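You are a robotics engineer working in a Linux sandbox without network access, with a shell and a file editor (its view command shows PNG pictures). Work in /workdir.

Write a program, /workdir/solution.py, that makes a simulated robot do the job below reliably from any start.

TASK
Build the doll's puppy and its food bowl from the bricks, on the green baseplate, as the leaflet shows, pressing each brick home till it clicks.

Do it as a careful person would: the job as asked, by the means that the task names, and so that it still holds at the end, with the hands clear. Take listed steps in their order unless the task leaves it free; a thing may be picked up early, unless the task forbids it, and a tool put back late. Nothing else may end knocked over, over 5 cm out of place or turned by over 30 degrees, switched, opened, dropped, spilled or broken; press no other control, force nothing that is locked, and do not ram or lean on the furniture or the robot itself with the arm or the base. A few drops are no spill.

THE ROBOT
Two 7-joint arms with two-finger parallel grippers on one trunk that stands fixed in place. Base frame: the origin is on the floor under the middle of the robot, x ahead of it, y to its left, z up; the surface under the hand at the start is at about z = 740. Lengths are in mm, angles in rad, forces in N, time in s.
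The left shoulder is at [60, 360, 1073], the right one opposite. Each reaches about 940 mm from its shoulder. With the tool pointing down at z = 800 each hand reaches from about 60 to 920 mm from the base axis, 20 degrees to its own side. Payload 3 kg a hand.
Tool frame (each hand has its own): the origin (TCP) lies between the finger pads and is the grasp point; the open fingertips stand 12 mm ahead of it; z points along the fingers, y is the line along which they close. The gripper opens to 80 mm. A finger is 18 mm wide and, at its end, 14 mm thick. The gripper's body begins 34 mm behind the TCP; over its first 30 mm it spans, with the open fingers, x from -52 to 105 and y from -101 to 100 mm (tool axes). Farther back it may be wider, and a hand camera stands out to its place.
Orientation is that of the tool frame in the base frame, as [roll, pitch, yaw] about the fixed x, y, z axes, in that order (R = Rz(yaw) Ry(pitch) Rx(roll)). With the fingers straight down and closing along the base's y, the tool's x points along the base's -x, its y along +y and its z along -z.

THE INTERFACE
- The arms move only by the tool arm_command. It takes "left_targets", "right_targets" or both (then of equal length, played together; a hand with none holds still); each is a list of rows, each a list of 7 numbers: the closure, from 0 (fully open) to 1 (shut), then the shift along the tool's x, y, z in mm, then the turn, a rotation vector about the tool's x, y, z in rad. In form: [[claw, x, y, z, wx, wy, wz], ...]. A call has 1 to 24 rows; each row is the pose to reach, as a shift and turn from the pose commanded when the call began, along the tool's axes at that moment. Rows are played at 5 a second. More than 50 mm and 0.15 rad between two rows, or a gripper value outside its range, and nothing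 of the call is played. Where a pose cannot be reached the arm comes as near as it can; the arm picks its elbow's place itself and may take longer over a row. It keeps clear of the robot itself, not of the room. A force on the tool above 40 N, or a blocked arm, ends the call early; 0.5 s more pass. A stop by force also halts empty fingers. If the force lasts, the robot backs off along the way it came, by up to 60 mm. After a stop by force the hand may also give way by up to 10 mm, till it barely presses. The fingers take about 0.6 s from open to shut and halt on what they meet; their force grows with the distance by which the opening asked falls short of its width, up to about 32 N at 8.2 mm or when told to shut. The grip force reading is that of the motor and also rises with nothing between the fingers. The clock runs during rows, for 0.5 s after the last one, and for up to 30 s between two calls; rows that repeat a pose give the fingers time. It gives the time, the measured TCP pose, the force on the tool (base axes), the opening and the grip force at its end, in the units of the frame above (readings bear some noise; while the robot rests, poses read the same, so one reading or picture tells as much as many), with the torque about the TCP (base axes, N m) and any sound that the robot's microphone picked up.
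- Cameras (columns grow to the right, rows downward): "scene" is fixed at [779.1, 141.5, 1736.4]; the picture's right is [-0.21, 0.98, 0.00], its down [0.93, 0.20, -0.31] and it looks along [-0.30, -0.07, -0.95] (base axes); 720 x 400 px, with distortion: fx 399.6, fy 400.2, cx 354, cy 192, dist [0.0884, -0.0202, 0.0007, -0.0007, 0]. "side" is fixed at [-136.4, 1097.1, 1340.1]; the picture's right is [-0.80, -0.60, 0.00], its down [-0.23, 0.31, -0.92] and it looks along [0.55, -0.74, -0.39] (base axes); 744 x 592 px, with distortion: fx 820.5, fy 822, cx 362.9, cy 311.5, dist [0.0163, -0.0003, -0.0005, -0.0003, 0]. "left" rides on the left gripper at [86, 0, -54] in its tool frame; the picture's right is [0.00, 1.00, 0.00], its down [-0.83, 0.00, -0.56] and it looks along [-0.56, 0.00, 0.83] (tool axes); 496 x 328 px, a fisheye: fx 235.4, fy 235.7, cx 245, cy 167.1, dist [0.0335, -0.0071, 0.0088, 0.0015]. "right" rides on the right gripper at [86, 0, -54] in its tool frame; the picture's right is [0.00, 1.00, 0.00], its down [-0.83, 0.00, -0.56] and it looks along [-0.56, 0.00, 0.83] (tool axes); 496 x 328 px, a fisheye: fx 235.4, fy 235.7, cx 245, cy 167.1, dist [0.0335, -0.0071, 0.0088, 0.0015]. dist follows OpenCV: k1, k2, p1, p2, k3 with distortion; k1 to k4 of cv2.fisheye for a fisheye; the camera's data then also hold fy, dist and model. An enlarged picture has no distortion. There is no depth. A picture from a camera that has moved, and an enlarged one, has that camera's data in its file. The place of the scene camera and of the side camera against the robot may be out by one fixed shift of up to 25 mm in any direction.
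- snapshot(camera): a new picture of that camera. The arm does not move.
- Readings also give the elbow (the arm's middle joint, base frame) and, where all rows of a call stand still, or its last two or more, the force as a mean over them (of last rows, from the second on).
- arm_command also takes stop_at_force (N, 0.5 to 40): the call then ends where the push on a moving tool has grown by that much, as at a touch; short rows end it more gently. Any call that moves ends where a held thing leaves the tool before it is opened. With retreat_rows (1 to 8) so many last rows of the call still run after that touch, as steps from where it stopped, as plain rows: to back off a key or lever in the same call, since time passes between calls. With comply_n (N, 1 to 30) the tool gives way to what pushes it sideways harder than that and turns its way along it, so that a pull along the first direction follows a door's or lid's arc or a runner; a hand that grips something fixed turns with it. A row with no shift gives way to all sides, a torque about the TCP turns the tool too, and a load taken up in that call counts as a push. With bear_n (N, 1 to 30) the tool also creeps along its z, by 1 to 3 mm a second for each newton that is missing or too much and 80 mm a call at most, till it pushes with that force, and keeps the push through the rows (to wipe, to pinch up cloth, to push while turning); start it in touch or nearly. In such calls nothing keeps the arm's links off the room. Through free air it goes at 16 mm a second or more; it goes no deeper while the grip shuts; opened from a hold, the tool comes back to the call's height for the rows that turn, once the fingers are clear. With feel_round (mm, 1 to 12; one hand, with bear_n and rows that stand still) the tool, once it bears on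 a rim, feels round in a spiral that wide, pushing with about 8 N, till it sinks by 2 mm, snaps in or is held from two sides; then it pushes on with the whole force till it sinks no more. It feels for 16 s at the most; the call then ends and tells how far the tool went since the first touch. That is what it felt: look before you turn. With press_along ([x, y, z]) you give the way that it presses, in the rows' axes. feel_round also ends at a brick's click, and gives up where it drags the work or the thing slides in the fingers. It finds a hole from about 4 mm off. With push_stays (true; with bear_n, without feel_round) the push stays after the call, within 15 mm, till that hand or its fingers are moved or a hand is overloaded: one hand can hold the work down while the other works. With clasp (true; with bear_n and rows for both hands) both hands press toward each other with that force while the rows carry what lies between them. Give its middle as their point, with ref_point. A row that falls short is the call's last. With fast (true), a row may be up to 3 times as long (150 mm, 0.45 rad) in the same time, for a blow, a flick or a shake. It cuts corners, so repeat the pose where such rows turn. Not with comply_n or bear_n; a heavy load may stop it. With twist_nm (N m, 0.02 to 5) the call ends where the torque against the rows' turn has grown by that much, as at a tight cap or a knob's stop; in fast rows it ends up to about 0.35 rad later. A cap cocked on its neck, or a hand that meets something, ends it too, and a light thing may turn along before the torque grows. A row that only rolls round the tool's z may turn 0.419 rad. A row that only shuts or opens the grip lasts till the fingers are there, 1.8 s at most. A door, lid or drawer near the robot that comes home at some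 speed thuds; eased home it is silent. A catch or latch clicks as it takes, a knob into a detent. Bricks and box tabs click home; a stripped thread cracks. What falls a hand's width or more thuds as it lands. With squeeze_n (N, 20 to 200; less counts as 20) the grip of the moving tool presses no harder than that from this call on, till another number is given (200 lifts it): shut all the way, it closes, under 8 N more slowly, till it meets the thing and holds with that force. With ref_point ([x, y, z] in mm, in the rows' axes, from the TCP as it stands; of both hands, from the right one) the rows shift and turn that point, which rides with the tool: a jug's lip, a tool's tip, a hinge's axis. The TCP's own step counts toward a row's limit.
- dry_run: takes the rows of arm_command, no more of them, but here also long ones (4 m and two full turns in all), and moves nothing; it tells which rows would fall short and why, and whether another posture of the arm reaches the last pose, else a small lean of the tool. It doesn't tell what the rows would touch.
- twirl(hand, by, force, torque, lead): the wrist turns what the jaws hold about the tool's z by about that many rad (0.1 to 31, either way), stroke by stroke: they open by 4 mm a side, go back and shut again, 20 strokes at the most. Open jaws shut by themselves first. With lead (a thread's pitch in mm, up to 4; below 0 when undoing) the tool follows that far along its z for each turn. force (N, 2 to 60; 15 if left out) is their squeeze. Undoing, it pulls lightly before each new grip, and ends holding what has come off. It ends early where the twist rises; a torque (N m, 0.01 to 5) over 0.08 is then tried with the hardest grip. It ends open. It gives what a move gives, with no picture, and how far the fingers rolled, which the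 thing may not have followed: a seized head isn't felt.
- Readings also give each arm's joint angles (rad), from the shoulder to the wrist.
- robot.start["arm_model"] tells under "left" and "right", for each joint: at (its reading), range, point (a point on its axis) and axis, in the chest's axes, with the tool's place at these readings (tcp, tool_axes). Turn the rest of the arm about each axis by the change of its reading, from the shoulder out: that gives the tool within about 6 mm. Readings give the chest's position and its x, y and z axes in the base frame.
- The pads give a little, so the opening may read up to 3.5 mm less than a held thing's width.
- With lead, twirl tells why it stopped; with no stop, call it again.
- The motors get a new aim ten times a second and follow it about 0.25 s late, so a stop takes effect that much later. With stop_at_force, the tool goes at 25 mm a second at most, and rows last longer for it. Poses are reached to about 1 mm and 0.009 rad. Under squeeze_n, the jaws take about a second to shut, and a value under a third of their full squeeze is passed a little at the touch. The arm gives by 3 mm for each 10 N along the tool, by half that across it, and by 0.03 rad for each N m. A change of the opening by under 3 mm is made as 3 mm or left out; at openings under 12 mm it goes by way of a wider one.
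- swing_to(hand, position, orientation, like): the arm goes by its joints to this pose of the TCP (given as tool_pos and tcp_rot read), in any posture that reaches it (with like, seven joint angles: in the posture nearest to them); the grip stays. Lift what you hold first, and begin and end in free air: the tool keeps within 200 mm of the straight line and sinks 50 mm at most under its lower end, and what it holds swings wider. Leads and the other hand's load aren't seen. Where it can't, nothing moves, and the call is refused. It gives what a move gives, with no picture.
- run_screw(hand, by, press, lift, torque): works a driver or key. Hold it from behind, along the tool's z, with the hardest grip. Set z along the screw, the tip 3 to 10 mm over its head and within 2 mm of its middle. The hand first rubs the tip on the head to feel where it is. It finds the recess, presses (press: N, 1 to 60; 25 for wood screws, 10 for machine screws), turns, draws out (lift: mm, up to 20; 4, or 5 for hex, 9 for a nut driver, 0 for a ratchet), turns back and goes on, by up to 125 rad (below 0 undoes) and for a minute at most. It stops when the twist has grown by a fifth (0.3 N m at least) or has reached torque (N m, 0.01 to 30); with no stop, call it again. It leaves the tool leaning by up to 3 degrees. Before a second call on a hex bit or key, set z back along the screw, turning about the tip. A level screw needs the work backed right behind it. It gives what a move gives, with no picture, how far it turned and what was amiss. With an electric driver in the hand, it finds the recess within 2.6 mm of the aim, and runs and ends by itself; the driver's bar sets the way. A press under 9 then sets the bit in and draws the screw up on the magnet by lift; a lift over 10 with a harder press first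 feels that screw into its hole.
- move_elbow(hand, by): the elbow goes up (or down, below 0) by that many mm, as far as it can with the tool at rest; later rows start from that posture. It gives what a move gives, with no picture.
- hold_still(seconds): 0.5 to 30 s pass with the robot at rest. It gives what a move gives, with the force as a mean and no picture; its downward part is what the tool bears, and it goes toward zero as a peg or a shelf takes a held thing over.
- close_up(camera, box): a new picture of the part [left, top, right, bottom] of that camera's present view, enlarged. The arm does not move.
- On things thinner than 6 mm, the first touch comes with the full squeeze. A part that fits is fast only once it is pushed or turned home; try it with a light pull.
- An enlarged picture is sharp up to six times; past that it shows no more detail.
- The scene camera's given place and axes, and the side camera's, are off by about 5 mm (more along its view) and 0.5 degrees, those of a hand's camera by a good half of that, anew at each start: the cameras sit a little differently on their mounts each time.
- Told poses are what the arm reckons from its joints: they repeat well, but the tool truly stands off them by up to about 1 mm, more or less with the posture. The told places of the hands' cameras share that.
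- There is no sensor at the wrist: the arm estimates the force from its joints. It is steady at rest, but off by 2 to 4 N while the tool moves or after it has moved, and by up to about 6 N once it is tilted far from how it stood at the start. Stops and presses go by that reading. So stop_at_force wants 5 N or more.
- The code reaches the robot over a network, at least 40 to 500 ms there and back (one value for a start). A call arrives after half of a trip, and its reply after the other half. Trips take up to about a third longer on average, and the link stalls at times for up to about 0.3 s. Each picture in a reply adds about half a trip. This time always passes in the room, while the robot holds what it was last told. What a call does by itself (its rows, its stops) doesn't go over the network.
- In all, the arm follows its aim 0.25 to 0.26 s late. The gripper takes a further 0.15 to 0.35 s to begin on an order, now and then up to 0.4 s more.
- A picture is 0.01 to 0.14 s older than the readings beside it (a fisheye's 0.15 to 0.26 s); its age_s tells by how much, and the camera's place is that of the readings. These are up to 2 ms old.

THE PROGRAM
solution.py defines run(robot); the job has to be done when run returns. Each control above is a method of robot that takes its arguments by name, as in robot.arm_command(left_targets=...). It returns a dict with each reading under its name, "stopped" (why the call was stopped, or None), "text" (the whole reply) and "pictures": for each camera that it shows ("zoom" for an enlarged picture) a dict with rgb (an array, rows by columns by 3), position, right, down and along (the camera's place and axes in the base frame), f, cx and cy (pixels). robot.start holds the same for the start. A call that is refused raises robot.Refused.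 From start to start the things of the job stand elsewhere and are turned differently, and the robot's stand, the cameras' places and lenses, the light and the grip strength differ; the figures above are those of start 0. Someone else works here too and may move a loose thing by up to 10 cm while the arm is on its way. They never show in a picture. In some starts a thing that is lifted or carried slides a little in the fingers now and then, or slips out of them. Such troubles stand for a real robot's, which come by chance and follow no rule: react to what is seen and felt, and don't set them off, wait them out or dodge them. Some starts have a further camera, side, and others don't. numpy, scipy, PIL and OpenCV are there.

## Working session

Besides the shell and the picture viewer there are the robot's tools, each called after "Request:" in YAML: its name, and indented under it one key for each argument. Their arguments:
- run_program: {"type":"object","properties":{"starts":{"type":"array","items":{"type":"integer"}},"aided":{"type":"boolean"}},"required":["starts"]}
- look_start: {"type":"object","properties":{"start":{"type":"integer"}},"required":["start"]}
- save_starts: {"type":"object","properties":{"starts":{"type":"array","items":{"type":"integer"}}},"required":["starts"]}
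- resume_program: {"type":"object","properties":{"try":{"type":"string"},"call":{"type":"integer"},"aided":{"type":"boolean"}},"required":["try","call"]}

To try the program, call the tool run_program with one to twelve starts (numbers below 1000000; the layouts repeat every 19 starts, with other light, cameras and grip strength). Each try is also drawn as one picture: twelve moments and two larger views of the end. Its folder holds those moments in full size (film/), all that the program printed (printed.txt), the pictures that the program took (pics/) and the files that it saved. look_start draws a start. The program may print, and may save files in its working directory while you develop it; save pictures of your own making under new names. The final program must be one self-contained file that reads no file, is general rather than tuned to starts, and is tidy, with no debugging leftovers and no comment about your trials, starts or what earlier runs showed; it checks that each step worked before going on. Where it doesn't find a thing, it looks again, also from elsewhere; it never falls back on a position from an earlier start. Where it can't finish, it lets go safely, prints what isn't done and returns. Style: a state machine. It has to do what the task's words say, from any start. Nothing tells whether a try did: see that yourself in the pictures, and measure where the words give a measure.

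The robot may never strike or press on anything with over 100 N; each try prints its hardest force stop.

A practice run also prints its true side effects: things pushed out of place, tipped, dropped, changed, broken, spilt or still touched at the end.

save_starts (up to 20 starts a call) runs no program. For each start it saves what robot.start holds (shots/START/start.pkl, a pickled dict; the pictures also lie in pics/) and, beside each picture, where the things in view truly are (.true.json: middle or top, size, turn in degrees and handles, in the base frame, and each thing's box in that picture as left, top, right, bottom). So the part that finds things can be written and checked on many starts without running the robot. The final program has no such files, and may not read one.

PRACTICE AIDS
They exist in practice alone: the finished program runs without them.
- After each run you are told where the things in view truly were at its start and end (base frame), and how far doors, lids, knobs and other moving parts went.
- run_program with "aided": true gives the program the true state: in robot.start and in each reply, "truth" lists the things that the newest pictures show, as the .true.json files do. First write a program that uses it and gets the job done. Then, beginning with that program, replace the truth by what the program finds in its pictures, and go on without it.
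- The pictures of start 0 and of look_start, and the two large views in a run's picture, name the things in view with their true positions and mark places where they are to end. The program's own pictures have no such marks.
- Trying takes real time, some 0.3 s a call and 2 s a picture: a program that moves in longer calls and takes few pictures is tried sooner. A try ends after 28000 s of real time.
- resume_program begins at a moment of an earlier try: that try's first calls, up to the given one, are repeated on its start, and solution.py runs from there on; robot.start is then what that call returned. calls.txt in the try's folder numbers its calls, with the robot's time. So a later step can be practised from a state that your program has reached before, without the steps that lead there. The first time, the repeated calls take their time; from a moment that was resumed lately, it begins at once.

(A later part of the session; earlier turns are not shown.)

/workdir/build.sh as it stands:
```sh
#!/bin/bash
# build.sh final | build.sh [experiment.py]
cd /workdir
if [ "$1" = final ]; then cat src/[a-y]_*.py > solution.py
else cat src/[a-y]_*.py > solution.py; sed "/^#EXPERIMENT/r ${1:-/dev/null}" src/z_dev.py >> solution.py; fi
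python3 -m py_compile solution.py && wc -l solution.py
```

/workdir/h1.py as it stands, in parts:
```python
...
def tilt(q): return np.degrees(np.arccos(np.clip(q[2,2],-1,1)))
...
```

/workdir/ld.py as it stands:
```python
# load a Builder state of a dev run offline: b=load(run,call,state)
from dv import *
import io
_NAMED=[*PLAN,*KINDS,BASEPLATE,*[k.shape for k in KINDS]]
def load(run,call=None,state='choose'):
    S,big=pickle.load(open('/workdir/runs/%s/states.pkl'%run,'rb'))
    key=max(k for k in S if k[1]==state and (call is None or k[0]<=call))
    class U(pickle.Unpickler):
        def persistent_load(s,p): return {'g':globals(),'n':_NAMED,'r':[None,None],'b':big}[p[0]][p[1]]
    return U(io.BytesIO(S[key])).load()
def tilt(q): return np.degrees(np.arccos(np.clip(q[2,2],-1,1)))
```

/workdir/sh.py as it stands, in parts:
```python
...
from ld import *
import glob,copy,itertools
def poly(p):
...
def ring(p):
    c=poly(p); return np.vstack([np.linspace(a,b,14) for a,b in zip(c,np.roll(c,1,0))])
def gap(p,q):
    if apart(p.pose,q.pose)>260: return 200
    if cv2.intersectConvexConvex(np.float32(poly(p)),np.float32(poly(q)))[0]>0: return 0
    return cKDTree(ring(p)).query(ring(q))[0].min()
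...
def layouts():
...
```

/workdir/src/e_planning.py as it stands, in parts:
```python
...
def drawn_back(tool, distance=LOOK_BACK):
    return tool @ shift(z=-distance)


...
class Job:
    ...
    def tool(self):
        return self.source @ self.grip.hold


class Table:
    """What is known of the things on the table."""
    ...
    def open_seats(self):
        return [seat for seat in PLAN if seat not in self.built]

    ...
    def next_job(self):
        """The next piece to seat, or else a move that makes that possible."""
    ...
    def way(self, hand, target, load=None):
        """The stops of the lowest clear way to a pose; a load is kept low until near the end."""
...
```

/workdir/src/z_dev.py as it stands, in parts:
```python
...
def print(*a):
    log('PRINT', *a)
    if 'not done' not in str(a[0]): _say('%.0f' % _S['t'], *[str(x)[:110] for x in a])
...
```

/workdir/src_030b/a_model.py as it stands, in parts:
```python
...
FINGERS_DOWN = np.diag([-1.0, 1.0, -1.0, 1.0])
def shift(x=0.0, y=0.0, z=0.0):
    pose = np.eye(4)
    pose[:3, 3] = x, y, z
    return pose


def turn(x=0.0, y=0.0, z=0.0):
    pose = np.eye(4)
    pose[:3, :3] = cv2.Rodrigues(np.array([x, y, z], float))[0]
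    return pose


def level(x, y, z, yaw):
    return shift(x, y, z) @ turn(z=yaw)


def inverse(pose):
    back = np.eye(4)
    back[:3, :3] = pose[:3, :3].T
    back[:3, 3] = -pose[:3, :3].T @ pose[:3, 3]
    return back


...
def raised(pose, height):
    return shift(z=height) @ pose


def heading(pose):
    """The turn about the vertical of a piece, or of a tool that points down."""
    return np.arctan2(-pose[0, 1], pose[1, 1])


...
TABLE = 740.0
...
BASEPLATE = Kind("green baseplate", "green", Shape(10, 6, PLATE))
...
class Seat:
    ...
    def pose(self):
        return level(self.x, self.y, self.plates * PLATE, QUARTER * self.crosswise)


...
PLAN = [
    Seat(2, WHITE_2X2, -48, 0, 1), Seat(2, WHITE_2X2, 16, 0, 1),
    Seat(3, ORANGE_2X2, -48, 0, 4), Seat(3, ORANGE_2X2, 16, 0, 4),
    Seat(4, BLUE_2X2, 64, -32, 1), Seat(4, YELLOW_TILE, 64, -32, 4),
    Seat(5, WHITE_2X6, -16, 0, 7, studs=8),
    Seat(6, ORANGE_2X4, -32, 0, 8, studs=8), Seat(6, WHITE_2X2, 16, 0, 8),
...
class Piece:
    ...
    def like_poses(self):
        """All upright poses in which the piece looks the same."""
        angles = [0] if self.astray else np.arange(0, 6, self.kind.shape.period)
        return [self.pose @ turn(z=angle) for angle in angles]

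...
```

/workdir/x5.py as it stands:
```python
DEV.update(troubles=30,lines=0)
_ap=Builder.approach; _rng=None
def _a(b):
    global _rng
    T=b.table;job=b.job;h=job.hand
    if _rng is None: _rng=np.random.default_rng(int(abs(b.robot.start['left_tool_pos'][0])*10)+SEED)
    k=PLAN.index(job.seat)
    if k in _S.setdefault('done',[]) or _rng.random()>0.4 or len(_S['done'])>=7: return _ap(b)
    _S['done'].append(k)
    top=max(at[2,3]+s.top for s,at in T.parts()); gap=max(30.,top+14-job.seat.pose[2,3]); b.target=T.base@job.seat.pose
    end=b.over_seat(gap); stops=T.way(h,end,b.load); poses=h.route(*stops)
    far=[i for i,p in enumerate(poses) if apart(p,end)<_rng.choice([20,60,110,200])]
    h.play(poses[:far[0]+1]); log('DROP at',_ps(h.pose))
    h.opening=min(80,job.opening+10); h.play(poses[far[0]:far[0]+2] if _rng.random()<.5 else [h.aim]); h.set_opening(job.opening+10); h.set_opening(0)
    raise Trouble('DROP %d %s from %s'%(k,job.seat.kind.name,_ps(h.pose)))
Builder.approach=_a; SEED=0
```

```bash
cd /workdir && sed -i 's/^import glob,copy,itertools/import glob,copy,itertools,os/' sh.py && python3 sh.py
```

```text
0 21 gap 0 to base 26 to leaflet 43 x 400.0 713.0 y -235.0 482.0 rel [-115. -234.] [198. 482.] far 727 yaw -91
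1 20 gap 15 to base 18 to leaflet 48 x 483.0 840.0 y -387.0 384.0 rel [-218. -288.] [140. 483.] far 802 yaw -91
2 20 gap 25 to base 24 to leaflet 49 x 536.0 887.0 y -354.0 398.0 rel [-175. -362.] [176. 391.] far 847 yaw -90
3 21 gap 0 to base 29 to leaflet 24 x 363.0 669.0 y -295.0 430.0 rel [-199. -348.] [108. 377.] far 699 yaw 92
4 20 gap 25 to base 22 to leaflet 56 x 477.0 851.0 y -370.0 361.0 rel [-185. -324.] [189. 407.] far 794 yaw -91
5 21 gap 16 to base 29 to leaflet 0 x 447.0 903.0 y -487.0 329.0 rel [-132. -404.] [325. 412.] far 853 yaw -92
6 20 gap 16 to base 20 to leaflet 24 x 402.0 685.0 y -306.0 429.0 rel [-158. -358.] [125. 376.] far 704 yaw 91
7 20 gap 24 to base 22 to leaflet 55 x 422.0 842.0 y -224.0 442.0 rel [-245. -303.] [175. 362.] far 783 yaw 91
8 20 gap 23 to base 22 to leaflet 52 x 488.0 854.0 y -331.0 450.0 rel [-215. -505.] [150. 275.] far 810 yaw 174
9 20 gap 24 to base 29 to leaflet 51 x 493.0 841.0 y -286.0 491.0 rel [-128. -402.] [220. 375.] far 790 yaw -172
10 20 gap 30 to base 24 to leaflet 47 x 405.0 696.0 y -403.0 367.0 rel [-132. -321.] [160. 449.] far 662 yaw 166
11 20 gap 18 to base 20 to leaflet 50 x 418.0 683.0 y -472.0 330.0 rel [-141. -355.] [124. 447.] far 661 yaw -90
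12 21 gap 25 to base 24 to leaflet 44 x 336.0 710.0 y -310.0 468.0 rel [-196. -404.] [179. 374.] far 734 yaw -97
14 20 gap 18 to base 27 to leaflet 54 x 389.0 700.0 y -278.0 490.0 rel [-157. -368.] [154. 400.] far 643 yaw 87
15 20 gap 22 to base 28 to leaflet 47 x 514.0 872.0 y -190.0 530.0 rel [-137. -258.] [221. 462.] far 812 yaw -97
16 20 gap 18 to base 24 to leaflet 48 x 439.0 817.0 y -315.0 469.0 rel [-241. -384.] [137. 400.] far 763 yaw 172
17 20 gap 20 to base 36 to leaflet 63 x 389.0 720.0 y -297.0 499.0 rel [-137. -290.] [193. 507.] far 711 yaw -173
18 20 gap 19 to base 17 to leaflet 27 x 549.0 940.0 y -282.0 429.0 rel [-145. -372.] [247. 339.] far 880 yaw -97
```

```bash
cd /workdir && cat > sh2.py <<'E'
# offline planner test on reshuffled layouts: sh2.py FIRST LAST [STEP]
from sh import *
class FakeHand(Hand):
    def __init__(s,side):
        s.side=side;s.sign=1 if side=='left' else -1;s.shoulder=np.array([60,360.*s.sign,1073]);s.rest=shift(380,500*s.sign,1060)@FINGERS_DOWN;s.pose=s.rest;s.opening=s.width=80
L=layouts()
def make(seed):
    rng=np.random.default_rng(seed); k=sorted(L)[seed%len(L)]; l=L[k]
    T=Table([FakeHand('left'),FakeHand('right')]);T.leaflets,T.clutter=l['leaflets'],l['clutter']
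    foot=cKDTree(l['leaflets'][l['leaflets'][:,2]<741][:,:2]); clut=cKDTree(np.vstack([l['clutter'][:,:2],[[0,0]]]))
    slots=[p[:2,3] for i,p,s in sorted(l['loose'],key=lambda e:-e[2])[:20]]
    while True:
        Bp=Piece(BASEPLATE,shift(*rng.uniform(-10,10,2))@l['base']@turn(z=rng.uniform(-.12,.12)))
        P=[]
        for n,i in enumerate(rng.permutation(20)):
            for t in range(200):
                p=Piece(PLAN[i].kind,level(*(slots[n]+rng.normal(0,8+t/4,2)),TABLE,rng.uniform(0,7)),0.7); r=ring(p)
                if r[:,0].min()>345 and foot.query(r)[0].min()>25 and clut.query(r)[0].min()>20 and all(gap(p,q)>18 for q in P+[Bp]): break
            else: break
            P.append(p)
        if len(P)==20: break
    T.base=min(Bp.like_poses(),key=T.remoteness);T.loose=P;T.known_top=np.float32([p.pose[:2,3] for p in P+[Bp]])
    return k,T
def simulate(T):
    out=[];worst=0
    while T.open_seats:
        t=time.time();j=T.next_job();worst=max(worst,time.time()-t)
        if j is None or len(out)>12:
            kind=T.open_seats[0].kind
            return 'STUCK %d %s %s'%(len(T.built),kind.name,[np.r_[p.pose[:2,3],np.degrees(heading(p.pose))].round() for p in T.loose if p.kind is kind]),out,worst
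        h=j.hand;tool=j.tool;h.opening=h.width=j.opening
        try:
            for o in T.hands:
                if o is not h and o.pose is not o.rest: T.way(o,o.rest);o.pose=o.rest
            T.way(h,drawn_back(tool));h.pose=tool;h.opening=0;h.width=j.grip.width;T.loose.remove(j.piece)
            end=(T.base@j.seat.pose if j.seat else j.spot)@j.grip.hold
            if not j.sliding: T.way(h,raised(end,45),(j.piece.kind.shape,inverse(j.grip.hold)))
            h.pose=raised(end,34)
        except Trouble as e: return 'NOWAY %d %s %s'%(len(T.built),e,tool[:3,3]),out,worst
        if j.seat: T.built.append(j.seat)
        else: j.piece.pose=j.spot;T.loose.append(j.piece);out.append(('S' if j.sliding else 'R')+'%.0f'%(180-tilt(tool)))
    return 'ok',out,worst
if __name__=='__main__':
    for seed in range(*map(int,sys.argv[1:])):
        k,T=make(seed);r,out,w=simulate(T);print(seed,k,r,' '.join(out),'%.0fs'%w,flush=True)
E
export OMP_NUM_THREADS=1 OPENBLAS_NUM_THREADS=1; (timeout 560 python3 sh2.py 0 108 2 > sa.txt 2>&1 &  timeout 560 python3 sh2.py 1 108 2 > sb.txt 2>&1; wait); cat sa.txt sb.txt | wc -l; grep -hv ' ok ' sa.txt sb.txt; grep -h ' S[0-9]' sa.txt sb.txt | head -20
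```

```text
34
9 9 ok S0 R12 9s
17 18 ok R12 R24 R0 S42 R12 3s
```

```bash
cd /workdir && paste sa.txt sb.txt
```

```text
0 0 ok R0 11s	1 1 ok R12 5s
2 2 ok R12 R24 R0 R24 2s	3 3 ok  4s
4 4 ok R30 3s	5 5 ok R0 5s
6 6 ok R0 4s	7 7 ok  4s
8 8 ok R0 3s	9 9 ok S0 R12 9s
10 10 ok R24 R0 2s	11 11 ok R0 R0 3s
12 12 ok R30 R0 4s	13 14 ok  3s
14 15 ok R12 5s	15 16 ok R24 R0 9s
16 17 ok  4s	17 18 ok R12 R24 R0 S42 R12 3s
18 0 ok  4s	19 1 ok  3s
20 2 ok R24 R24 R24 2s	21 3 ok  3s
22 4 ok R0 4s	23 5 ok  3s
24 6 ok  4s	25 7 ok  4s
26 8 ok  3s	27 9 ok R0 4s
28 10 ok  3s	29 11 ok  3s
30 12 ok  3s	31 14 ok R0 2s
32 15 ok R24 R12 R0 2s	
34 17 ok  2s	
```

```bash
cd /workdir && export OMP_NUM_THREADS=1 OPENBLAS_NUM_THREADS=1; nohup nice -n 19 python3 sh2.py 36 300 > sa.txt 2>&1 &
cd /workdir && sed -i 's/SEED=0/SEED=7/' x5.py && ./build.sh x5.py
```

```text
2239 solution.py
```

Request:
run_program:
  starts: [0,1,3,5,7,10,11,12,13,14,16,17]
  aided: true

```text
start 0: the program ran to its end; ended at 1299 s after 850 calls; force stops 0; side effects: none; picture: runs/032_start0/film.png
truly, at the start (base frame, mm): green base plate middle [515.0, -1.0, 745.0], turned -92.0 degrees; white two-by-two brick middle [478.0, -201.0, 752.0], turned -103.0 degrees; white two-by-two brick middle [554.0, 225.0, 752.0], turned -82.0 degrees; orange two-by-two brick middle [575.0, 158.0, 752.0], turned 146.0 degrees; orange two-by-two brick middle [628.0, -25.0, 752.0], turned 45.0 degrees; blue two-by-two brick middle [697.0, 10.0, 752.0], turned 172.0 degrees; yellow two-by-two building tile middle [678.0, -105.0, 743.0], turned 102.0 degrees; white two-by-six building plate middle [660.0, 362.0, 745.0], turned -41.0 degrees; orange two-by-four brick middle [568.0, -157.0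, 752.0], turned 1.0 degrees; white two-by-two brick middle [426.0, -96.0, 752.0], turned -166.0 degrees; brown two-by-two building tile middle [531.0, 363.0, 743.0], turned 177.0 degrees; orange two-by-two sloped brick middle [515.0, 283.0, 752.0], turned -138.0 degrees; red two-by-two building plate middle [400.0, 18.0, 745.0], turned -73.0 degrees; white two-by-three brick middle [708.0, 95.0, 752.0], turned -91.0 degrees; orange two-by-four building plate middle [453.0, 204.0, 745.0], turned -159.0 degrees; black one-by-two building tile middle [712.0, 473.0, 743.0], turned 57.0 degrees
truly, at the end (base frame, mm): green base plate middle [514.0, -1.0, 745.0], turned -92.0 degrees; white two-by-two brick middle [514.0, -17.0, 758.0], turned -92.0 degrees; white two-by-two brick middle [514.0, -17.0, 803.0], turned -92.0 degrees; orange two-by-two brick middle [516.0, 47.0, 777.0], turned -2.0 degrees; orange two-by-two brick middle [514.0, -17.0, 854.0], turned 88.0 degrees; blue two-by-two brick middle [480.0, -64.0, 758.0], turned -92.0 degrees; yellow two-by-two building tile middle [480.0, -64.0, 769.0], turned -92.0 degrees; white two-by-six building plate middle [515.0, 15.0, 790.0], turned -92.0 degrees; orange two-by-four brick middle [515.0, 31.0, 803.0], turned 88.0 degrees; white two-by-two brick middle [516.0, 47.0, 758.0], turned -2.0 degrees; brown two-by-two building tile middle [515.0, 15.0, 814.0], turned 88.0 degrees; orange two-by-two sloped brick middle [516.0, 47.0, 822.0], turned -92.0 degrees; red two-by-two building plate middle [514.0, -17.0, 816.0], turned 178.0 degrees; white two-by-three brick middle [514.0, -25.0, 829.0], turned 88.0 degrees; orange two-by-four building plate middle [514.0, -17.0, 841.0], turned 178.0 degrees; black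 one-by-two building tile middle [513.0, -41.0, 839.0], turned -2.0 degrees
built 20 troubles 7 real 2019

start 1: the program ran to its end; ended at 1539 s after 908 calls; force stops 0; side effects: none; picture: runs/032_start1/film.png
truly, at the start (base frame, mm): green base plate middle [701.0, -99.0, 745.0], turned -91.0 degrees; white two-by-two brick middle [799.0, -195.0, 752.0], turned 95.0 degrees; white two-by-two brick middle [713.0, 384.0, 752.0], turned -94.0 degrees; orange two-by-two brick middle [590.0, 120.0, 752.0], turned -29.0 degrees; orange two-by-two brick middle [578.0, -89.0, 752.0], turned -51.0 degrees; blue two-by-two brick middle [615.0, 186.0, 752.0], turned 84.0 degrees; yellow two-by-two building tile middle [669.0, -218.0, 743.0], turned 57.0 degrees; white two-by-six building plate middle [789.0, 23.0, 745.0], turned 87.0 degrees; orange two-by-four brick middle [555.0, -387.0, 752.0], turned -165.0 degrees; white two-by-two brick middle [586.0, -229.0, 752.0], turned 7.0 degrees; brown two-by-two building tile middle [781.0, 309.0, 743.0], turned -21.0 degrees; orange two-by-two sloped brick middle [724.0, 151.0, 752.0], turned 95.0 degrees; red two-by-two building plate middle [503.0, 144.0, 745.0], turned 179.0 degrees; white two-by-three brick middle [712.0, 57.0, 752.0], turned -175.0 degrees; orange two-by-four building plate middle [505.0, -201.0, 745.0], turned 173.0 degrees; black one-by-two building tile middle [640.0, 53.0, 743.0], turned 41.0 degrees
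truly, at the end (base frame, mm): green base plate middle [698.0, -101.0, 745.0], turned -91.0 degrees; white two-by-two brick middle [697.0, -117.0, 758.0], turned -1.0 degrees; white two-by-two brick middle [698.0, -117.0, 803.0], turned -91.0 degrees; orange two-by-two brick middle [698.0, -116.0, 854.0], turned 89.0 degrees; orange two-by-two brick middle [697.0, -117.0, 777.0], turned 89.0 degrees; blue two-by-two brick middle [664.0, -164.0, 758.0], turned 179.0 degrees; yellow two-by-two building tile middle [664.0, -164.0, 769.0], turned 89.0 degrees; white two-by-six building plate middle [698.0, -85.0, 790.0], turned -91.0 degrees; orange two-by-four brick middle [699.0, -69.0, 803.0], turned -91.0 degrees; white two-by-two brick middle [699.0, -53.0, 758.0], turned -91.0 degrees; brown two-by-two building tile middle [698.0, -85.0, 814.0], turned -91.0 degrees; orange two-by-two sloped brick middle [699.0, -53.0, 822.0], turned -91.0 degrees; red two-by-two building plate middle [698.0, -117.0, 816.0], turned 179.0 degrees; white two-by-three brick middle [698.0, -125.0, 829.0], turned -91.0 degrees; orange two-by-four building plate middle [698.0, -117.0, 841.0], turned 179.0 degrees; black one-by-two building tile middle [697.0, -141.0, 839.0], turned 179.0 degrees
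built 20 troubles 6 real 2168

start 3: the program ran to its end; ended at 1890 s after 973 calls; force stops 0; side effects: none; picture: runs/032_start3/film.png
truly, at the start (base frame, mm): green base plate middle [561.0, 52.0, 745.0], turned -89.0 degrees; white two-by-two brick middle [616.0, -234.0, 752.0], turned 124.0 degrees; white two-by-two brick middle [600.0, 182.0, 752.0], turned 162.0 degrees; orange two-by-two brick middle [522.0, 326.0, 752.0], turned -83.0 degrees; orange two-by-two brick middle [467.0, -295.0, 752.0], turned 120.0 degrees; blue two-by-two brick middle [411.0, 144.0, 752.0], turned 130.0 degrees; yellow two-by-two building tile middle [393.0, 79.0, 743.0], turned 33.0 degrees; white two-by-six building plate middle [590.0, 416.0, 745.0], turned 50.0 degrees; orange two-by-four brick middle [466.0, -165.0, 752.0], turned 170.0 degrees; white two-by-two brick middle [428.0, -25.0, 752.0], turned 88.0 degrees; brown two-by-two building tile middle [537.0, 209.0, 743.0], turned -69.0 degrees; orange two-by-two sloped brick middle [402.0, 260.0, 752.0], turned 163.0 degrees; red two-by-two building plate middle [456.0, -239.0, 745.0], turned -92.0 degrees; white two-by-three brick middle [364.0, 404.0, 752.0], turned -78.0 degrees; orange two-by-four building plate middle [654.0, -117.0, 745.0], turned -95.0 degrees; black one-by-two building tile middle [474.0, 254.0, 743.0], turned -171.0 degrees
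truly, at the end (base frame, mm): green base plate middle [557.0, 52.0, 745.0], turned -88.0 degrees; white two-by-two brick middle [556.0, 68.0, 758.0], turned -178.0 degrees; white two-by-two brick middle [557.0, 68.0, 803.0], turned 2.0 degrees; orange two-by-two brick middle [557.0, 68.0, 854.0], turned 2.0 degrees; orange two-by-two brick middle [556.0, 68.0, 777.0], turned -178.0 degrees; blue two-by-two brick middle [586.0, 118.0, 758.0], turned -178.0 degrees; yellow two-by-two building tile middle [586.0, 118.0, 769.0], turned 92.0 degrees; white two-by-six building plate middle [558.0, 36.0, 790.0], turned -88.0 degrees; orange two-by-four brick middle [558.0, 20.0, 803.0], turned -88.0 degrees; white two-by-two brick middle [559.0, 4.0, 758.0], turned -178.0 degrees; brown two-by-two building tile middle [558.0, 36.0, 814.0], turned -88.0 degrees; orange two-by-two sloped brick middle [559.0, 4.0, 822.0], turned 92.0 degrees; red two-by-two building plate middle [557.0, 68.0, 816.0], turned -88.0 degrees; white two-by-three brick middle [556.0, 76.0, 829.0], turned -88.0 degrees; orange two-by-four building plate middle [557.0, 68.0, 867.0], turned 2.0 degrees; black one-by-two building tile middle [556.0, 92.0, 839.0], turned 2.0 degrees
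built 20 troubles 10 real 2840

start 5: the program ran to its end; ended at 1430 s after 890 calls; force stops 0; side effects: none; picture: runs/032_start5/film.png
truly, at the start (base frame, mm): green base plate middle [579.0, -84.0, 745.0], turned -92.0 degrees; white two-by-two brick middle [480.0, -321.0, 752.0], turned 12.0 degrees; white two-by-two brick middle [513.0, 110.0, 752.0], turned 133.0 degrees; orange two-by-two brick middle [700.0, -58.0, 752.0], turned 170.0 degrees; orange two-by-two brick middle [610.0, -325.0, 752.0], turned -112.0 degrees; blue two-by-two brick middle [723.0, 328.0, 752.0], turned 64.0 degrees; yellow two-by-two building tile middle [695.0, -308.0, 743.0], turned -28.0 degrees; white two-by-six building plate middle [666.0, 206.0, 745.0], turned -104.0 degrees; orange two-by-four brick middle [566.0, 49.0, 752.0], turned 14.0 degrees; white two-by-two brick middle [626.0, -426.0, 752.0], turned 161.0 degrees; brown two-by-two building tile middle [447.0, 167.0, 743.0], turned -165.0 degrees; orange two-by-two sloped brick middle [467.0, 19.0, 752.0], turned -146.0 degrees; red two-by-two building plate middle [520.0, -487.0, 745.0], turned 72.0 degrees; white two-by-three brick middle [583.0, -227.0, 752.0], turned 15.0 degrees; orange two-by-four building plate middle [720.0, -192.0, 745.0], turned -25.0 degrees; black one-by-two building tile middle [450.0, 85.0, 743.0], turned -3.0 degrees
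truly, at the end (base frame, mm): green base plate middle [574.0, -82.0, 745.0], turned -90.0 degrees; white two-by-two brick middle [575.0, -34.0, 758.0], turned 180.0 degrees; white two-by-two brick middle [574.0, -98.0, 758.0], turned -90.0 degrees; orange two-by-two brick middle [574.0, -98.0, 854.0], turned 0.0 degrees; orange two-by-two brick middle [574.0, -98.0, 777.0], turned 180.0 degrees; blue two-by-two brick middle [542.0, -146.0, 758.0], turned -90.0 degrees; yellow two-by-two building tile middle [542.0, -146.0, 769.0], turned 180.0 degrees; white two-by-six building plate middle [574.0, -66.0, 790.0], turned -91.0 degrees; orange two-by-four brick middle [575.0, -50.0, 803.0], turned 89.0 degrees; white two-by-two brick middle [574.0, -98.0, 803.0], turned 180.0 degrees; brown two-by-two building tile middle [574.0, -66.0, 814.0], turned -1.0 degrees; orange two-by-two sloped brick middle [575.0, -34.0, 822.0], turned -90.0 degrees; red two-by-two building plate middle [574.0, -98.0, 816.0], turned 89.0 degrees; white two-by-three brick middle [574.0, -106.0, 829.0], turned -91.0 degrees; orange two-by-four building plate middle [574.0, -98.0, 867.0], turned 179.0 degrees; black one-by-two building tile middle [574.0, -122.0, 839.0], turned 0.0 degrees
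built 20 troubles 8 real 2465

start 7: the program ran to its end; ended at 1793 s after 880 calls; force stops 0; side effects: none; picture: runs/032_start7/film.png
truly, at the start (base frame, mm): green base plate middle [667.0, 80.0, 745.0], turned 91.0 degrees; white two-by-two brick middle [423.0, 1.0, 752.0], turned 27.0 degrees; white two-by-two brick middle [581.0, 165.0, 752.0], turned 90.0 degrees; orange two-by-two brick middle [712.0, 253.0, 752.0], turned 151.0 degrees; orange two-by-two brick middle [580.0, -103.0, 752.0], turned -102.0 degrees; blue two-by-two brick middle [548.0, 97.0, 752.0], turned 118.0 degrees; yellow two-by-two building tile middle [450.0, -224.0, 743.0], turned 179.0 degrees; white two-by-six building plate middle [450.0, 272.0, 745.0], turned -56.0 degrees; orange two-by-four brick middle [597.0, -218.0, 752.0], turned -97.0 degrees; white two-by-two brick middle [566.0, -45.0, 752.0], turned 93.0 degrees; brown two-by-two building tile middle [563.0, 253.0, 743.0], turned 15.0 degrees; orange two-by-two sloped brick middle [842.0, 315.0, 752.0], turned 121.0 degrees; red two-by-two building plate middle [657.0, -72.0, 745.0], turned 139.0 degrees; white two-by-three brick middle [611.0, 415.0, 752.0], turned -47.0 degrees; orange two-by-four building plate middle [472.0, -148.0, 745.0], turned 74.0 degrees; black one-by-two building tile middle [643.0, 252.0, 743.0], turned 138.0 degrees
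truly, at the end (base frame, mm): green base plate middle [666.0, 78.0, 745.0], turned 92.0 degrees; white two-by-two brick middle [665.0, 94.0, 758.0], turned -88.0 degrees; white two-by-two brick middle [667.0, 30.0, 758.0], turned 92.0 degrees; orange two-by-two brick middle [712.0, 253.0, 752.0], turned 151.0 degrees; orange two-by-two brick middle [667.0, 30.0, 777.0], turned -89.0 degrees; blue two-by-two brick middle [696.0, 143.0, 758.0], turned -89.0 degrees; yellow two-by-two building tile middle [696.0, 143.0, 769.0], turned 2.0 degrees; white two-by-six building plate middle [666.0, 62.0, 790.0], turned -89.0 degrees; orange two-by-four brick middle [667.0, 46.0, 803.0], turned -89.0 degrees; white two-by-two brick middle [665.0, 94.0, 803.0], turned 92.0 degrees; brown two-by-two building tile middle [666.0, 62.0, 814.0], turned 1.0 degrees; orange two-by-two sloped brick middle [842.0, 315.0, 752.0], turned 121.0 degrees; red two-by-two building plate middle [698.0, -18.0, 746.0], turned 36.0 degrees; white two-by-three brick middle [611.0, 415.0, 752.0], turned -47.0 degrees; orange two-by-four building plate middle [472.0, -149.0, 745.0], turned 74.0 degrees; black one-by-two building tile middle [643.0, 252.0, 743.0], turned 138.0 degrees
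built 10 troubles 15 real 3239

start 10: the program ran to its end; ended at 2180 s after 1166 calls; force stops 0; side effects: none; picture: runs/032_start10/film.png
truly, at the start (base frame, mm): green base plate middle [536.0, -84.0, 745.0], turned 166.0 degrees; white two-by-two brick middle [664.0, -91.0, 752.0], turned 108.0 degrees; white two-by-two brick middle [562.0, 366.0, 752.0], turned -131.0 degrees; orange two-by-two brick middle [636.0, 87.0, 752.0], turned -145.0 degrees; orange two-by-two brick middle [480.0, -365.0, 752.0], turned 31.0 degrees; blue two-by-two brick middle [687.0, 169.0, 752.0], turned 0.0 degrees; yellow two-by-two building tile middle [540.0, -262.0, 743.0], turned 120.0 degrees; white two-by-six building plate middle [511.0, 281.0, 745.0], turned 144.0 degrees; orange two-by-four brick middle [447.0, -211.0, 752.0], turned 160.0 degrees; white two-by-two brick middle [695.0, -281.0, 752.0], turned 163.0 degrees; brown two-by-two building tile middle [500.0, 199.0, 743.0], turned -40.0 degrees; orange two-by-two sloped brick middle [463.0, 38.0, 752.0], turned 7.0 degrees; red two-by-two building plate middle [403.0, -101.0, 745.0], turned -83.0 degrees; white two-by-three brick middle [557.0, 35.0, 752.0], turned 10.0 degrees; orange two-by-four building plate middle [635.0, -398.0, 745.0], turned -38.0 degrees; black one-by-two building tile middle [500.0, 131.0, 743.0], turned -100.0 degrees
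truly, at the end (base frame, mm): green base plate middle [532.0, -81.0, 745.0], turned 166.0 degrees; white two-by-two brick middle [578.0, -93.0, 758.0], turned -104.0 degrees; white two-by-two brick middle [516.0, -77.0, 803.0], turned -104.0 degrees; orange two-by-two brick middle [516.0, -77.0, 854.0], turned -104.0 degrees; orange two-by-two brick middle [578.0, -93.0, 777.0], turned -104.0 degrees; blue two-by-two brick middle [478.0, -35.0, 758.0], turned 166.0 degrees; yellow two-by-two building tile middle [478.0, -35.0, 769.0], turned -104.0 degrees; white two-by-six building plate middle [547.0, -85.0, 790.0], turned 166.0 degrees; orange two-by-four brick middle [563.0, -89.0, 803.0], turned 166.0 degrees; white two-by-two brick middle [516.0, -77.0, 758.0], turned 76.0 degrees; brown two-by-two building tile middle [547.0, -85.0, 814.0], turned -14.0 degrees; orange two-by-two sloped brick middle [578.0, -93.0, 822.0], turned 166.0 degrees; red two-by-two building plate middle [516.0, -77.0, 816.0], turned 76.0 degrees; white two-by-three brick middle [508.0, -75.0, 829.0], turned -14.0 degrees; orange two-by-four building plate middle [516.0, -77.0, 841.0], turned 76.0 degrees; black one-by-two building tile middle [493.0, -71.0, 839.0], turned -105.0 degrees
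built 20 troubles 14 real 4261

start 11: the program ran to its end; ended at 1817 s after 1000 calls; force stops 0; side effects: none; picture: runs/032_start11/film.png
truly, at the start (base frame, mm): green base plate middle [558.0, -118.0, 745.0], turned -90.0 degrees; white two-by-two brick middle [577.0, -383.0, 752.0], turned 1.0 degrees; white two-by-two brick middle [584.0, 133.0, 752.0], turned -47.0 degrees; orange two-by-two brick middle [521.0, 70.0, 752.0], turned -11.0 degrees; orange two-by-two brick middle [504.0, -333.0, 752.0], turned -69.0 degrees; blue two-by-two brick middle [681.0, 199.0, 752.0], turned 165.0 degrees; yellow two-by-two building tile middle [626.0, -446.0, 743.0], turned -104.0 degrees; white two-by-six building plate middle [432.0, 0.0, 745.0], turned -155.0 degrees; orange two-by-four brick middle [423.0, -232.0, 752.0], turned 75.0 degrees; white two-by-two brick middle [674.0, -171.0, 752.0], turned 134.0 degrees; brown two-by-two building tile middle [618.0, 34.0, 743.0], turned 69.0 degrees; orange two-by-two sloped brick middle [464.0, 224.0, 752.0], turned -13.0 degrees; red two-by-two building plate middle [425.0, -148.0, 745.0], turned -99.0 degrees; white two-by-three brick middle [661.0, -86.0, 752.0], turned -73.0 degrees; orange two-by-four building plate middle [538.0, -472.0, 745.0], turned 173.0 degrees; black one-by-two building tile middle [472.0, 77.0, 743.0], turned -69.0 degrees
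truly, at the end (base frame, mm): green base plate middle [554.0, -118.0, 745.0], turned -91.0 degrees; white two-by-two brick middle [554.0, -70.0, 758.0], turned 179.0 degrees; white two-by-two brick middle [554.0, -134.0, 758.0], turned 179.0 degrees; orange two-by-two brick middle [554.0, -134.0, 854.0], turned 89.0 degrees; orange two-by-two brick middle [554.0, -70.0, 777.0], turned -1.0 degrees; blue two-by-two brick middle [521.0, -182.0, 758.0], turned -91.0 degrees; yellow two-by-two building tile middle [521.0, -182.0, 769.0], turned 89.0 degrees; white two-by-six building plate middle [554.0, -102.0, 790.0], turned -91.0 degrees; orange two-by-four brick middle [554.0, -86.0, 803.0], turned 89.0 degrees; white two-by-two brick middle [554.0, -134.0, 803.0], turned 179.0 degrees; brown two-by-two building tile middle [554.0, -102.0, 814.0], turned 89.0 degrees; orange two-by-two sloped brick middle [555.0, -70.0, 822.0], turned -91.0 degrees; red two-by-two building plate middle [554.0, -134.0, 816.0], turned -1.0 degrees; white two-by-three brick middle [554.0, -142.0, 829.0], turned 89.0 degrees; orange two-by-four building plate middle [554.0, -134.0, 867.0], turned -1.0 degrees; black one-by-two building tile middle [554.0, -158.0, 839.0], turned 179.0 degrees
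built 20 troubles 12 real 2738

start 12: the program ran to its end; ended at 1753 s after 1116 calls; force stops 0; side effects: none; picture: runs/032_start12/film.png
truly, at the start (base frame, mm): green base plate middle [532.0, 93.0, 745.0], turned 83.0 degrees; white two-by-two brick middle [604.0, -152.0, 752.0], turned -57.0 degrees; white two-by-two brick middle [485.0, 265.0, 752.0], turned 6.0 degrees; orange two-by-two brick middle [432.0, 467.0, 752.0], turned 30.0 degrees; orange two-by-two brick middle [686.0, 122.0, 752.0], turned -31.0 degrees; blue two-by-two brick middle [711.0, -19.0, 752.0], turned -5.0 degrees; yellow two-by-two building tile middle [410.0, -227.0, 743.0], turned -34.0 degrees; white two-by-six building plate middle [525.0, 418.0, 745.0], turned -138.0 degrees; orange two-by-four brick middle [508.0, -265.0, 752.0], turned -6.0 degrees; white two-by-two brick middle [580.0, -229.0, 752.0], turned -85.0 degrees; brown two-by-two building tile middle [429.0, 219.0, 743.0], turned 135.0 degrees; orange two-by-two sloped brick middle [630.0, 155.0, 752.0], turned -90.0 degrees; red two-by-two building plate middle [499.0, -144.0, 745.0], turned -131.0 degrees; white two-by-three brick middle [492.0, -43.0, 752.0], turned -131.0 degrees; orange two-by-four building plate middle [611.0, -76.0, 745.0], turned -168.0 degrees; black one-by-two building tile middle [690.0, 267.0, 743.0], turned 83.0 degrees
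truly, at the end (base frame, mm): green base plate middle [529.0, 91.0, 745.0], turned 84.0 degrees; white two-by-two brick middle [527.0, 75.0, 758.0], turned 84.0 degrees; white two-by-two brick middle [534.0, 139.0, 758.0], turned -96.0 degrees; orange two-by-two brick middle [528.0, 75.0, 854.0], turned -96.0 degrees; orange two-by-two brick middle [527.0, 75.0, 777.0], turned -6.0 degrees; blue two-by-two brick middle [490.0, 31.0, 758.0], turned 174.0 degrees; yellow two-by-two building tile middle [490.0, 31.0, 769.0], turned -96.0 degrees; white two-by-six building plate middle [531.0, 107.0, 790.0], turned 84.0 degrees; orange two-by-four brick middle [532.0, 123.0, 803.0], turned 84.0 degrees; white two-by-two brick middle [527.0, 75.0, 803.0], turned -6.0 degrees; brown two-by-two building tile middle [531.0, 107.0, 814.0], turned 84.0 degrees; orange two-by-two sloped brick middle [534.0, 139.0, 822.0], turned -96.0 degrees; red two-by-two building plate middle [527.0, 75.0, 816.0], turned -6.0 degrees; white two-by-three brick middle [526.0, 67.0, 829.0], turned -96.0 degrees; orange two-by-four building plate middle [527.0, 75.0, 841.0], turned 174.0 degrees; black one-by-two building tile middle [525.0, 52.0, 839.0], turned -6.0 degrees
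built 20 troubles 15 real 2623

start 13: the program ran to its end; ended at 1305 s after 928 calls; force stops 0; side effects: none; picture: runs/032_start13/film.png
truly, at the start (base frame, mm): green base plate middle [635.0, 82.0, 745.0], turned 46.0 degrees; white two-by-two brick middle [429.0, -304.0, 752.0], turned 40.0 degrees; white two-by-two brick middle [390.0, 277.0, 752.0], turned -30.0 degrees; orange two-by-two brick middle [420.0, 90.0, 752.0], turned -98.0 degrees; orange two-by-two brick middle [434.0, -200.0, 752.0], turned 112.0 degrees; blue two-by-two brick middle [582.0, 208.0, 752.0], turned -13.0 degrees; yellow two-by-two building tile middle [569.0, -135.0, 743.0], turned -75.0 degrees; white two-by-six building plate middle [403.0, 458.0, 745.0], turned 126.0 degrees; orange two-by-four brick middle [545.0, -205.0, 752.0], turned 55.0 degrees; white two-by-two brick middle [505.0, 119.0, 752.0], turned -44.0 degrees; brown two-by-two building tile middle [568.0, 404.0, 743.0], turned -157.0 degrees; orange two-by-two sloped brick middle [605.0, 306.0, 752.0], turned -110.0 degrees; red two-by-two building plate middle [473.0, -108.0, 745.0], turned -123.0 degrees; white two-by-three brick middle [458.0, 256.0, 752.0], turned 45.0 degrees; orange two-by-four building plate middle [634.0, -50.0, 745.0], turned 18.0 degrees; black one-by-two building tile middle [487.0, 18.0, 743.0], turned 18.0 degrees
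truly, at the end (base frame, mm): green base plate middle [630.0, 83.0, 745.0], turned 46.0 degrees; white two-by-two brick middle [619.0, 71.0, 803.0], turned 46.0 degrees; white two-by-two brick middle [663.0, 117.0, 758.0], turned 46.0 degrees; orange two-by-two brick middle [663.0, 117.0, 777.0], turned 46.0 degrees; orange two-by-two brick middle [619.0, 71.0, 854.0], turned 46.0 degrees; blue two-by-two brick middle [562.0, 58.0, 758.0], turned 136.0 degrees; yellow two-by-two building tile middle [562.0, 58.0, 769.0], turned 136.0 degrees; white two-by-six building plate middle [641.0, 94.0, 790.0], turned -134.0 degrees; orange two-by-four brick middle [652.0, 106.0, 803.0], turned -134.0 degrees; white two-by-two brick middle [619.0, 71.0, 758.0], turned 46.0 degrees; brown two-by-two building tile middle [641.0, 94.0, 814.0], turned 46.0 degrees; orange two-by-two sloped brick middle [663.0, 117.0, 822.0], turned -134.0 degrees; red two-by-two building plate middle [619.0, 71.0, 816.0], turned 46.0 degrees; white two-by-three brick middle [613.0, 65.0, 829.0], turned -134.0 degrees; orange two-by-four building plate middle [619.0, 71.0, 867.0], turned 136.0 degrees; black one-by-two building tile middle [602.0, 54.0, 839.0], turned -44.0 degrees
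built 20 troubles 10 real 2026

start 14: the program ran to its end; ended at 1448 s after 920 calls; force stops 0; side effects: none; picture: runs/032_start14/film.png
truly, at the start (base frame, mm): green base plate middle [546.0, 91.0, 745.0], turned -93.0 degrees; white two-by-two brick middle [474.0, -192.0, 752.0], turned -168.0 degrees; white two-by-two brick middle [451.0, 446.0, 752.0], turned -169.0 degrees; orange two-by-two brick middle [523.0, 492.0, 752.0], turned -134.0 degrees; orange two-by-two brick middle [537.0, -249.0, 752.0], turned -94.0 degrees; blue two-by-two brick middle [492.0, 298.0, 752.0], turned -126.0 degrees; yellow two-by-two building tile middle [449.0, -73.0, 743.0], turned -70.0 degrees; white two-by-six building plate middle [699.0, 335.0, 745.0], turned -163.0 degrees; orange two-by-four brick middle [388.0, -22.0, 752.0], turned -80.0 degrees; white two-by-two brick middle [429.0, -278.0, 752.0], turned -111.0 degrees; brown two-by-two building tile middle [654.0, 410.0, 743.0], turned 172.0 degrees; orange two-by-two sloped brick middle [599.0, 414.0, 752.0], turned 122.0 degrees; red two-by-two building plate middle [645.0, 139.0, 745.0], turned 38.0 degrees; white two-by-three brick middle [589.0, 309.0, 752.0], turned 164.0 degrees; orange two-by-four building plate middle [537.0, -98.0, 745.0], turned -4.0 degrees; black one-by-two building tile middle [443.0, 80.0, 743.0], turned 98.0 degrees
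truly, at the end (base frame, mm): green base plate middle [543.0, 90.0, 745.0], turned -94.0 degrees; white two-by-two brick middle [544.0, 106.0, 758.0], turned -94.0 degrees; white two-by-two brick middle [544.0, 106.0, 803.0], turned -4.0 degrees; orange two-by-two brick middle [544.0, 106.0, 777.0], turned -94.0 degrees; orange two-by-two brick middle [544.0, 106.0, 854.0], turned -4.0 degrees; blue two-by-two brick middle [579.0, 152.0, 758.0], turned -94.0 degrees; yellow two-by-two building tile middle [579.0, 152.0, 769.0], turned -4.0 degrees; white two-by-six building plate middle [542.0, 74.0, 790.0], turned 86.0 degrees; orange two-by-four brick middle [541.0, 58.0, 803.0], turned -94.0 degrees; white two-by-two brick middle [540.0, 42.0, 758.0], turned -94.0 degrees; brown two-by-two building tile middle [542.0, 74.0, 814.0], turned 86.0 degrees; orange two-by-two sloped brick middle [540.0, 42.0, 822.0], turned 86.0 degrees; red two-by-two building plate middle [544.0, 106.0, 816.0], turned 86.0 degrees; white two-by-three brick middle [545.0, 114.0, 829.0], turned 86.0 degrees; orange two-by-four building plate middle [544.0, 106.0, 867.0], turned -4.0 degrees; black one-by-two building tile middle [546.0, 130.0, 839.0], turned -4.0 degrees
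built 20 troubles 11 real 2821

start 16: the program ran to its end; ended at 1491 s after 874 calls; force stops 0; side effects: none; picture: runs/032_start16/film.png
truly, at the start (base frame, mm): green base plate middle [680.0, 70.0, 745.0], turned 172.0 degrees; white two-by-two brick middle [645.0, -144.0, 752.0], turned -160.0 degrees; white two-by-two brick middle [456.0, 128.0, 752.0], turned -84.0 degrees; orange two-by-two brick middle [674.0, 166.0, 752.0], turned -160.0 degrees; orange two-by-two brick middle [441.0, -315.0, 752.0], turned -33.0 degrees; blue two-by-two brick middle [631.0, 416.0, 752.0], turned -55.0 degrees; yellow two-by-two building tile middle [590.0, -110.0, 743.0], turned 13.0 degrees; white two-by-six building plate middle [818.0, 266.0, 745.0], turned 89.0 degrees; orange two-by-four brick middle [492.0, 62.0, 752.0], turned -97.0 degrees; white two-by-two brick middle [712.0, -264.0, 752.0], turned -68.0 degrees; brown two-by-two building tile middle [449.0, 470.0, 743.0], turned 130.0 degrees; orange two-by-two sloped brick middle [742.0, -33.0, 752.0], turned -155.0 degrees; red two-by-two building plate middle [512.0, -292.0, 745.0], turned -124.0 degrees; white two-by-three brick middle [446.0, 301.0, 752.0], turned 62.0 degrees; orange two-by-four building plate middle [479.0, -230.0, 745.0], turned -164.0 degrees; black one-by-two building tile middle [607.0, 351.0, 743.0], turned -27.0 degrees
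truly, at the end (base frame, mm): green base plate middle [673.0, 70.0, 745.0], turned 172.0 degrees; white two-by-two brick middle [658.0, 73.0, 758.0], turned -98.0 degrees; white two-by-two brick middle [721.0, 64.0, 758.0], turned -8.0 degrees; orange two-by-two brick middle [721.0, 64.0, 777.0], turned -98.0 degrees; orange two-by-two brick middle [658.0, 73.0, 777.0], turned -98.0 degrees; blue two-by-two brick middle [615.0, 111.0, 758.0], turned -8.0 degrees; yellow two-by-two building tile middle [615.0, 111.0, 769.0], turned 82.0 degrees; white two-by-six building plate middle [689.0, 68.0, 790.0], turned 172.0 degrees; orange two-by-four brick middle [705.0, 66.0, 803.0], turned -8.0 degrees; white two-by-two brick middle [658.0, 73.0, 803.0], turned 82.0 degrees; brown two-by-two building tile middle [689.0, 68.0, 814.0], turned -98.0 degrees; orange two-by-two sloped brick middle [721.0, 64.0, 822.0], turned 172.0 degrees; red two-by-two building plate middle [658.0, 73.0, 816.0], turned -8.0 degrees; white two-by-three brick middle [650.0, 74.0, 829.0], turned 172.0 degrees; orange two-by-four building plate middle [658.0, 73.0, 867.0], turned -98.0 degrees; black one-by-two building tile middle [634.0, 76.0, 840.0], turned -98.0 degrees
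built 20 troubles 7 real 2133

start 17: the program ran to its end; ended at 1504 s after 941 calls; force stops 0; side effects: none; picture: runs/032_start17/film.png
truly, at the start (base frame, mm): green base plate middle [528.0, -7.0, 745.0], turned 7.0 degrees; white two-by-two brick middle [391.0, -21.0, 752.0], turned 132.0 degrees; white two-by-two brick middle [477.0, 337.0, 752.0], turned -63.0 degrees; orange two-by-two brick middle [635.0, 329.0, 752.0], turned -108.0 degrees; orange two-by-two brick middle [411.0, -151.0, 752.0], turned 28.0 degrees; blue two-by-two brick middle [616.0, 251.0, 752.0], turned -134.0 degrees; yellow two-by-two building tile middle [676.0, -297.0, 743.0], turned -92.0 degrees; white two-by-six building plate middle [655.0, 153.0, 745.0], turned -50.0 degrees; orange two-by-four brick middle [564.0, -169.0, 752.0], turned -127.0 degrees; white two-by-two brick middle [671.0, 46.0, 752.0], turned -159.0 degrees; brown two-by-two building tile middle [522.0, 198.0, 743.0], turned 125.0 degrees; orange two-by-two sloped brick middle [459.0, 277.0, 752.0], turned -171.0 degrees; red two-by-two building plate middle [649.0, -172.0, 745.0], turned 34.0 degrees; white two-by-three brick middle [721.0, 433.0, 752.0], turned 11.0 degrees; orange two-by-four building plate middle [517.0, 94.0, 745.0], turned -173.0 degrees; black one-by-two building tile middle [529.0, 282.0, 743.0], turned -127.0 degrees
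truly, at the end (base frame, mm): green base plate middle [526.0, -4.0, 745.0], turned 8.0 degrees; white two-by-two brick middle [510.0, -6.0, 803.0], turned -82.0 degrees; white two-by-two brick middle [573.0, 3.0, 758.0], turned 8.0 degrees; orange two-by-two brick middle [510.0, -6.0, 854.0], turned -82.0 degrees; orange two-by-two brick middle [573.0, 3.0, 777.0], turned 98.0 degrees; blue two-by-two brick middle [458.0, 19.0, 758.0], turned 8.0 degrees; yellow two-by-two building tile middle [458.0, 19.0, 769.0], turned 98.0 degrees; white two-by-six building plate middle [542.0, -2.0, 790.0], turned 8.0 degrees; orange two-by-four brick middle [558.0, 0.0, 803.0], turned 8.0 degrees; white two-by-two brick middle [510.0, -6.0, 758.0], turned 98.0 degrees; brown two-by-two building tile middle [542.0, -2.0, 814.0], turned -172.0 degrees; orange two-by-two sloped brick middle [573.0, 3.0, 822.0], turned -172.0 degrees; red two-by-two building plate middle [510.0, -6.0, 816.0], turned -172.0 degrees; white two-by-three brick middle [502.0, -7.0, 829.0], turned -172.0 degrees; orange two-by-four building plate middle [510.0, -6.0, 841.0], turned 98.0 degrees; black one-by-two building tile middle [486.0, -9.0, 839.0], turned -82.0 degrees
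built 20 troubles 9 real 2259
```

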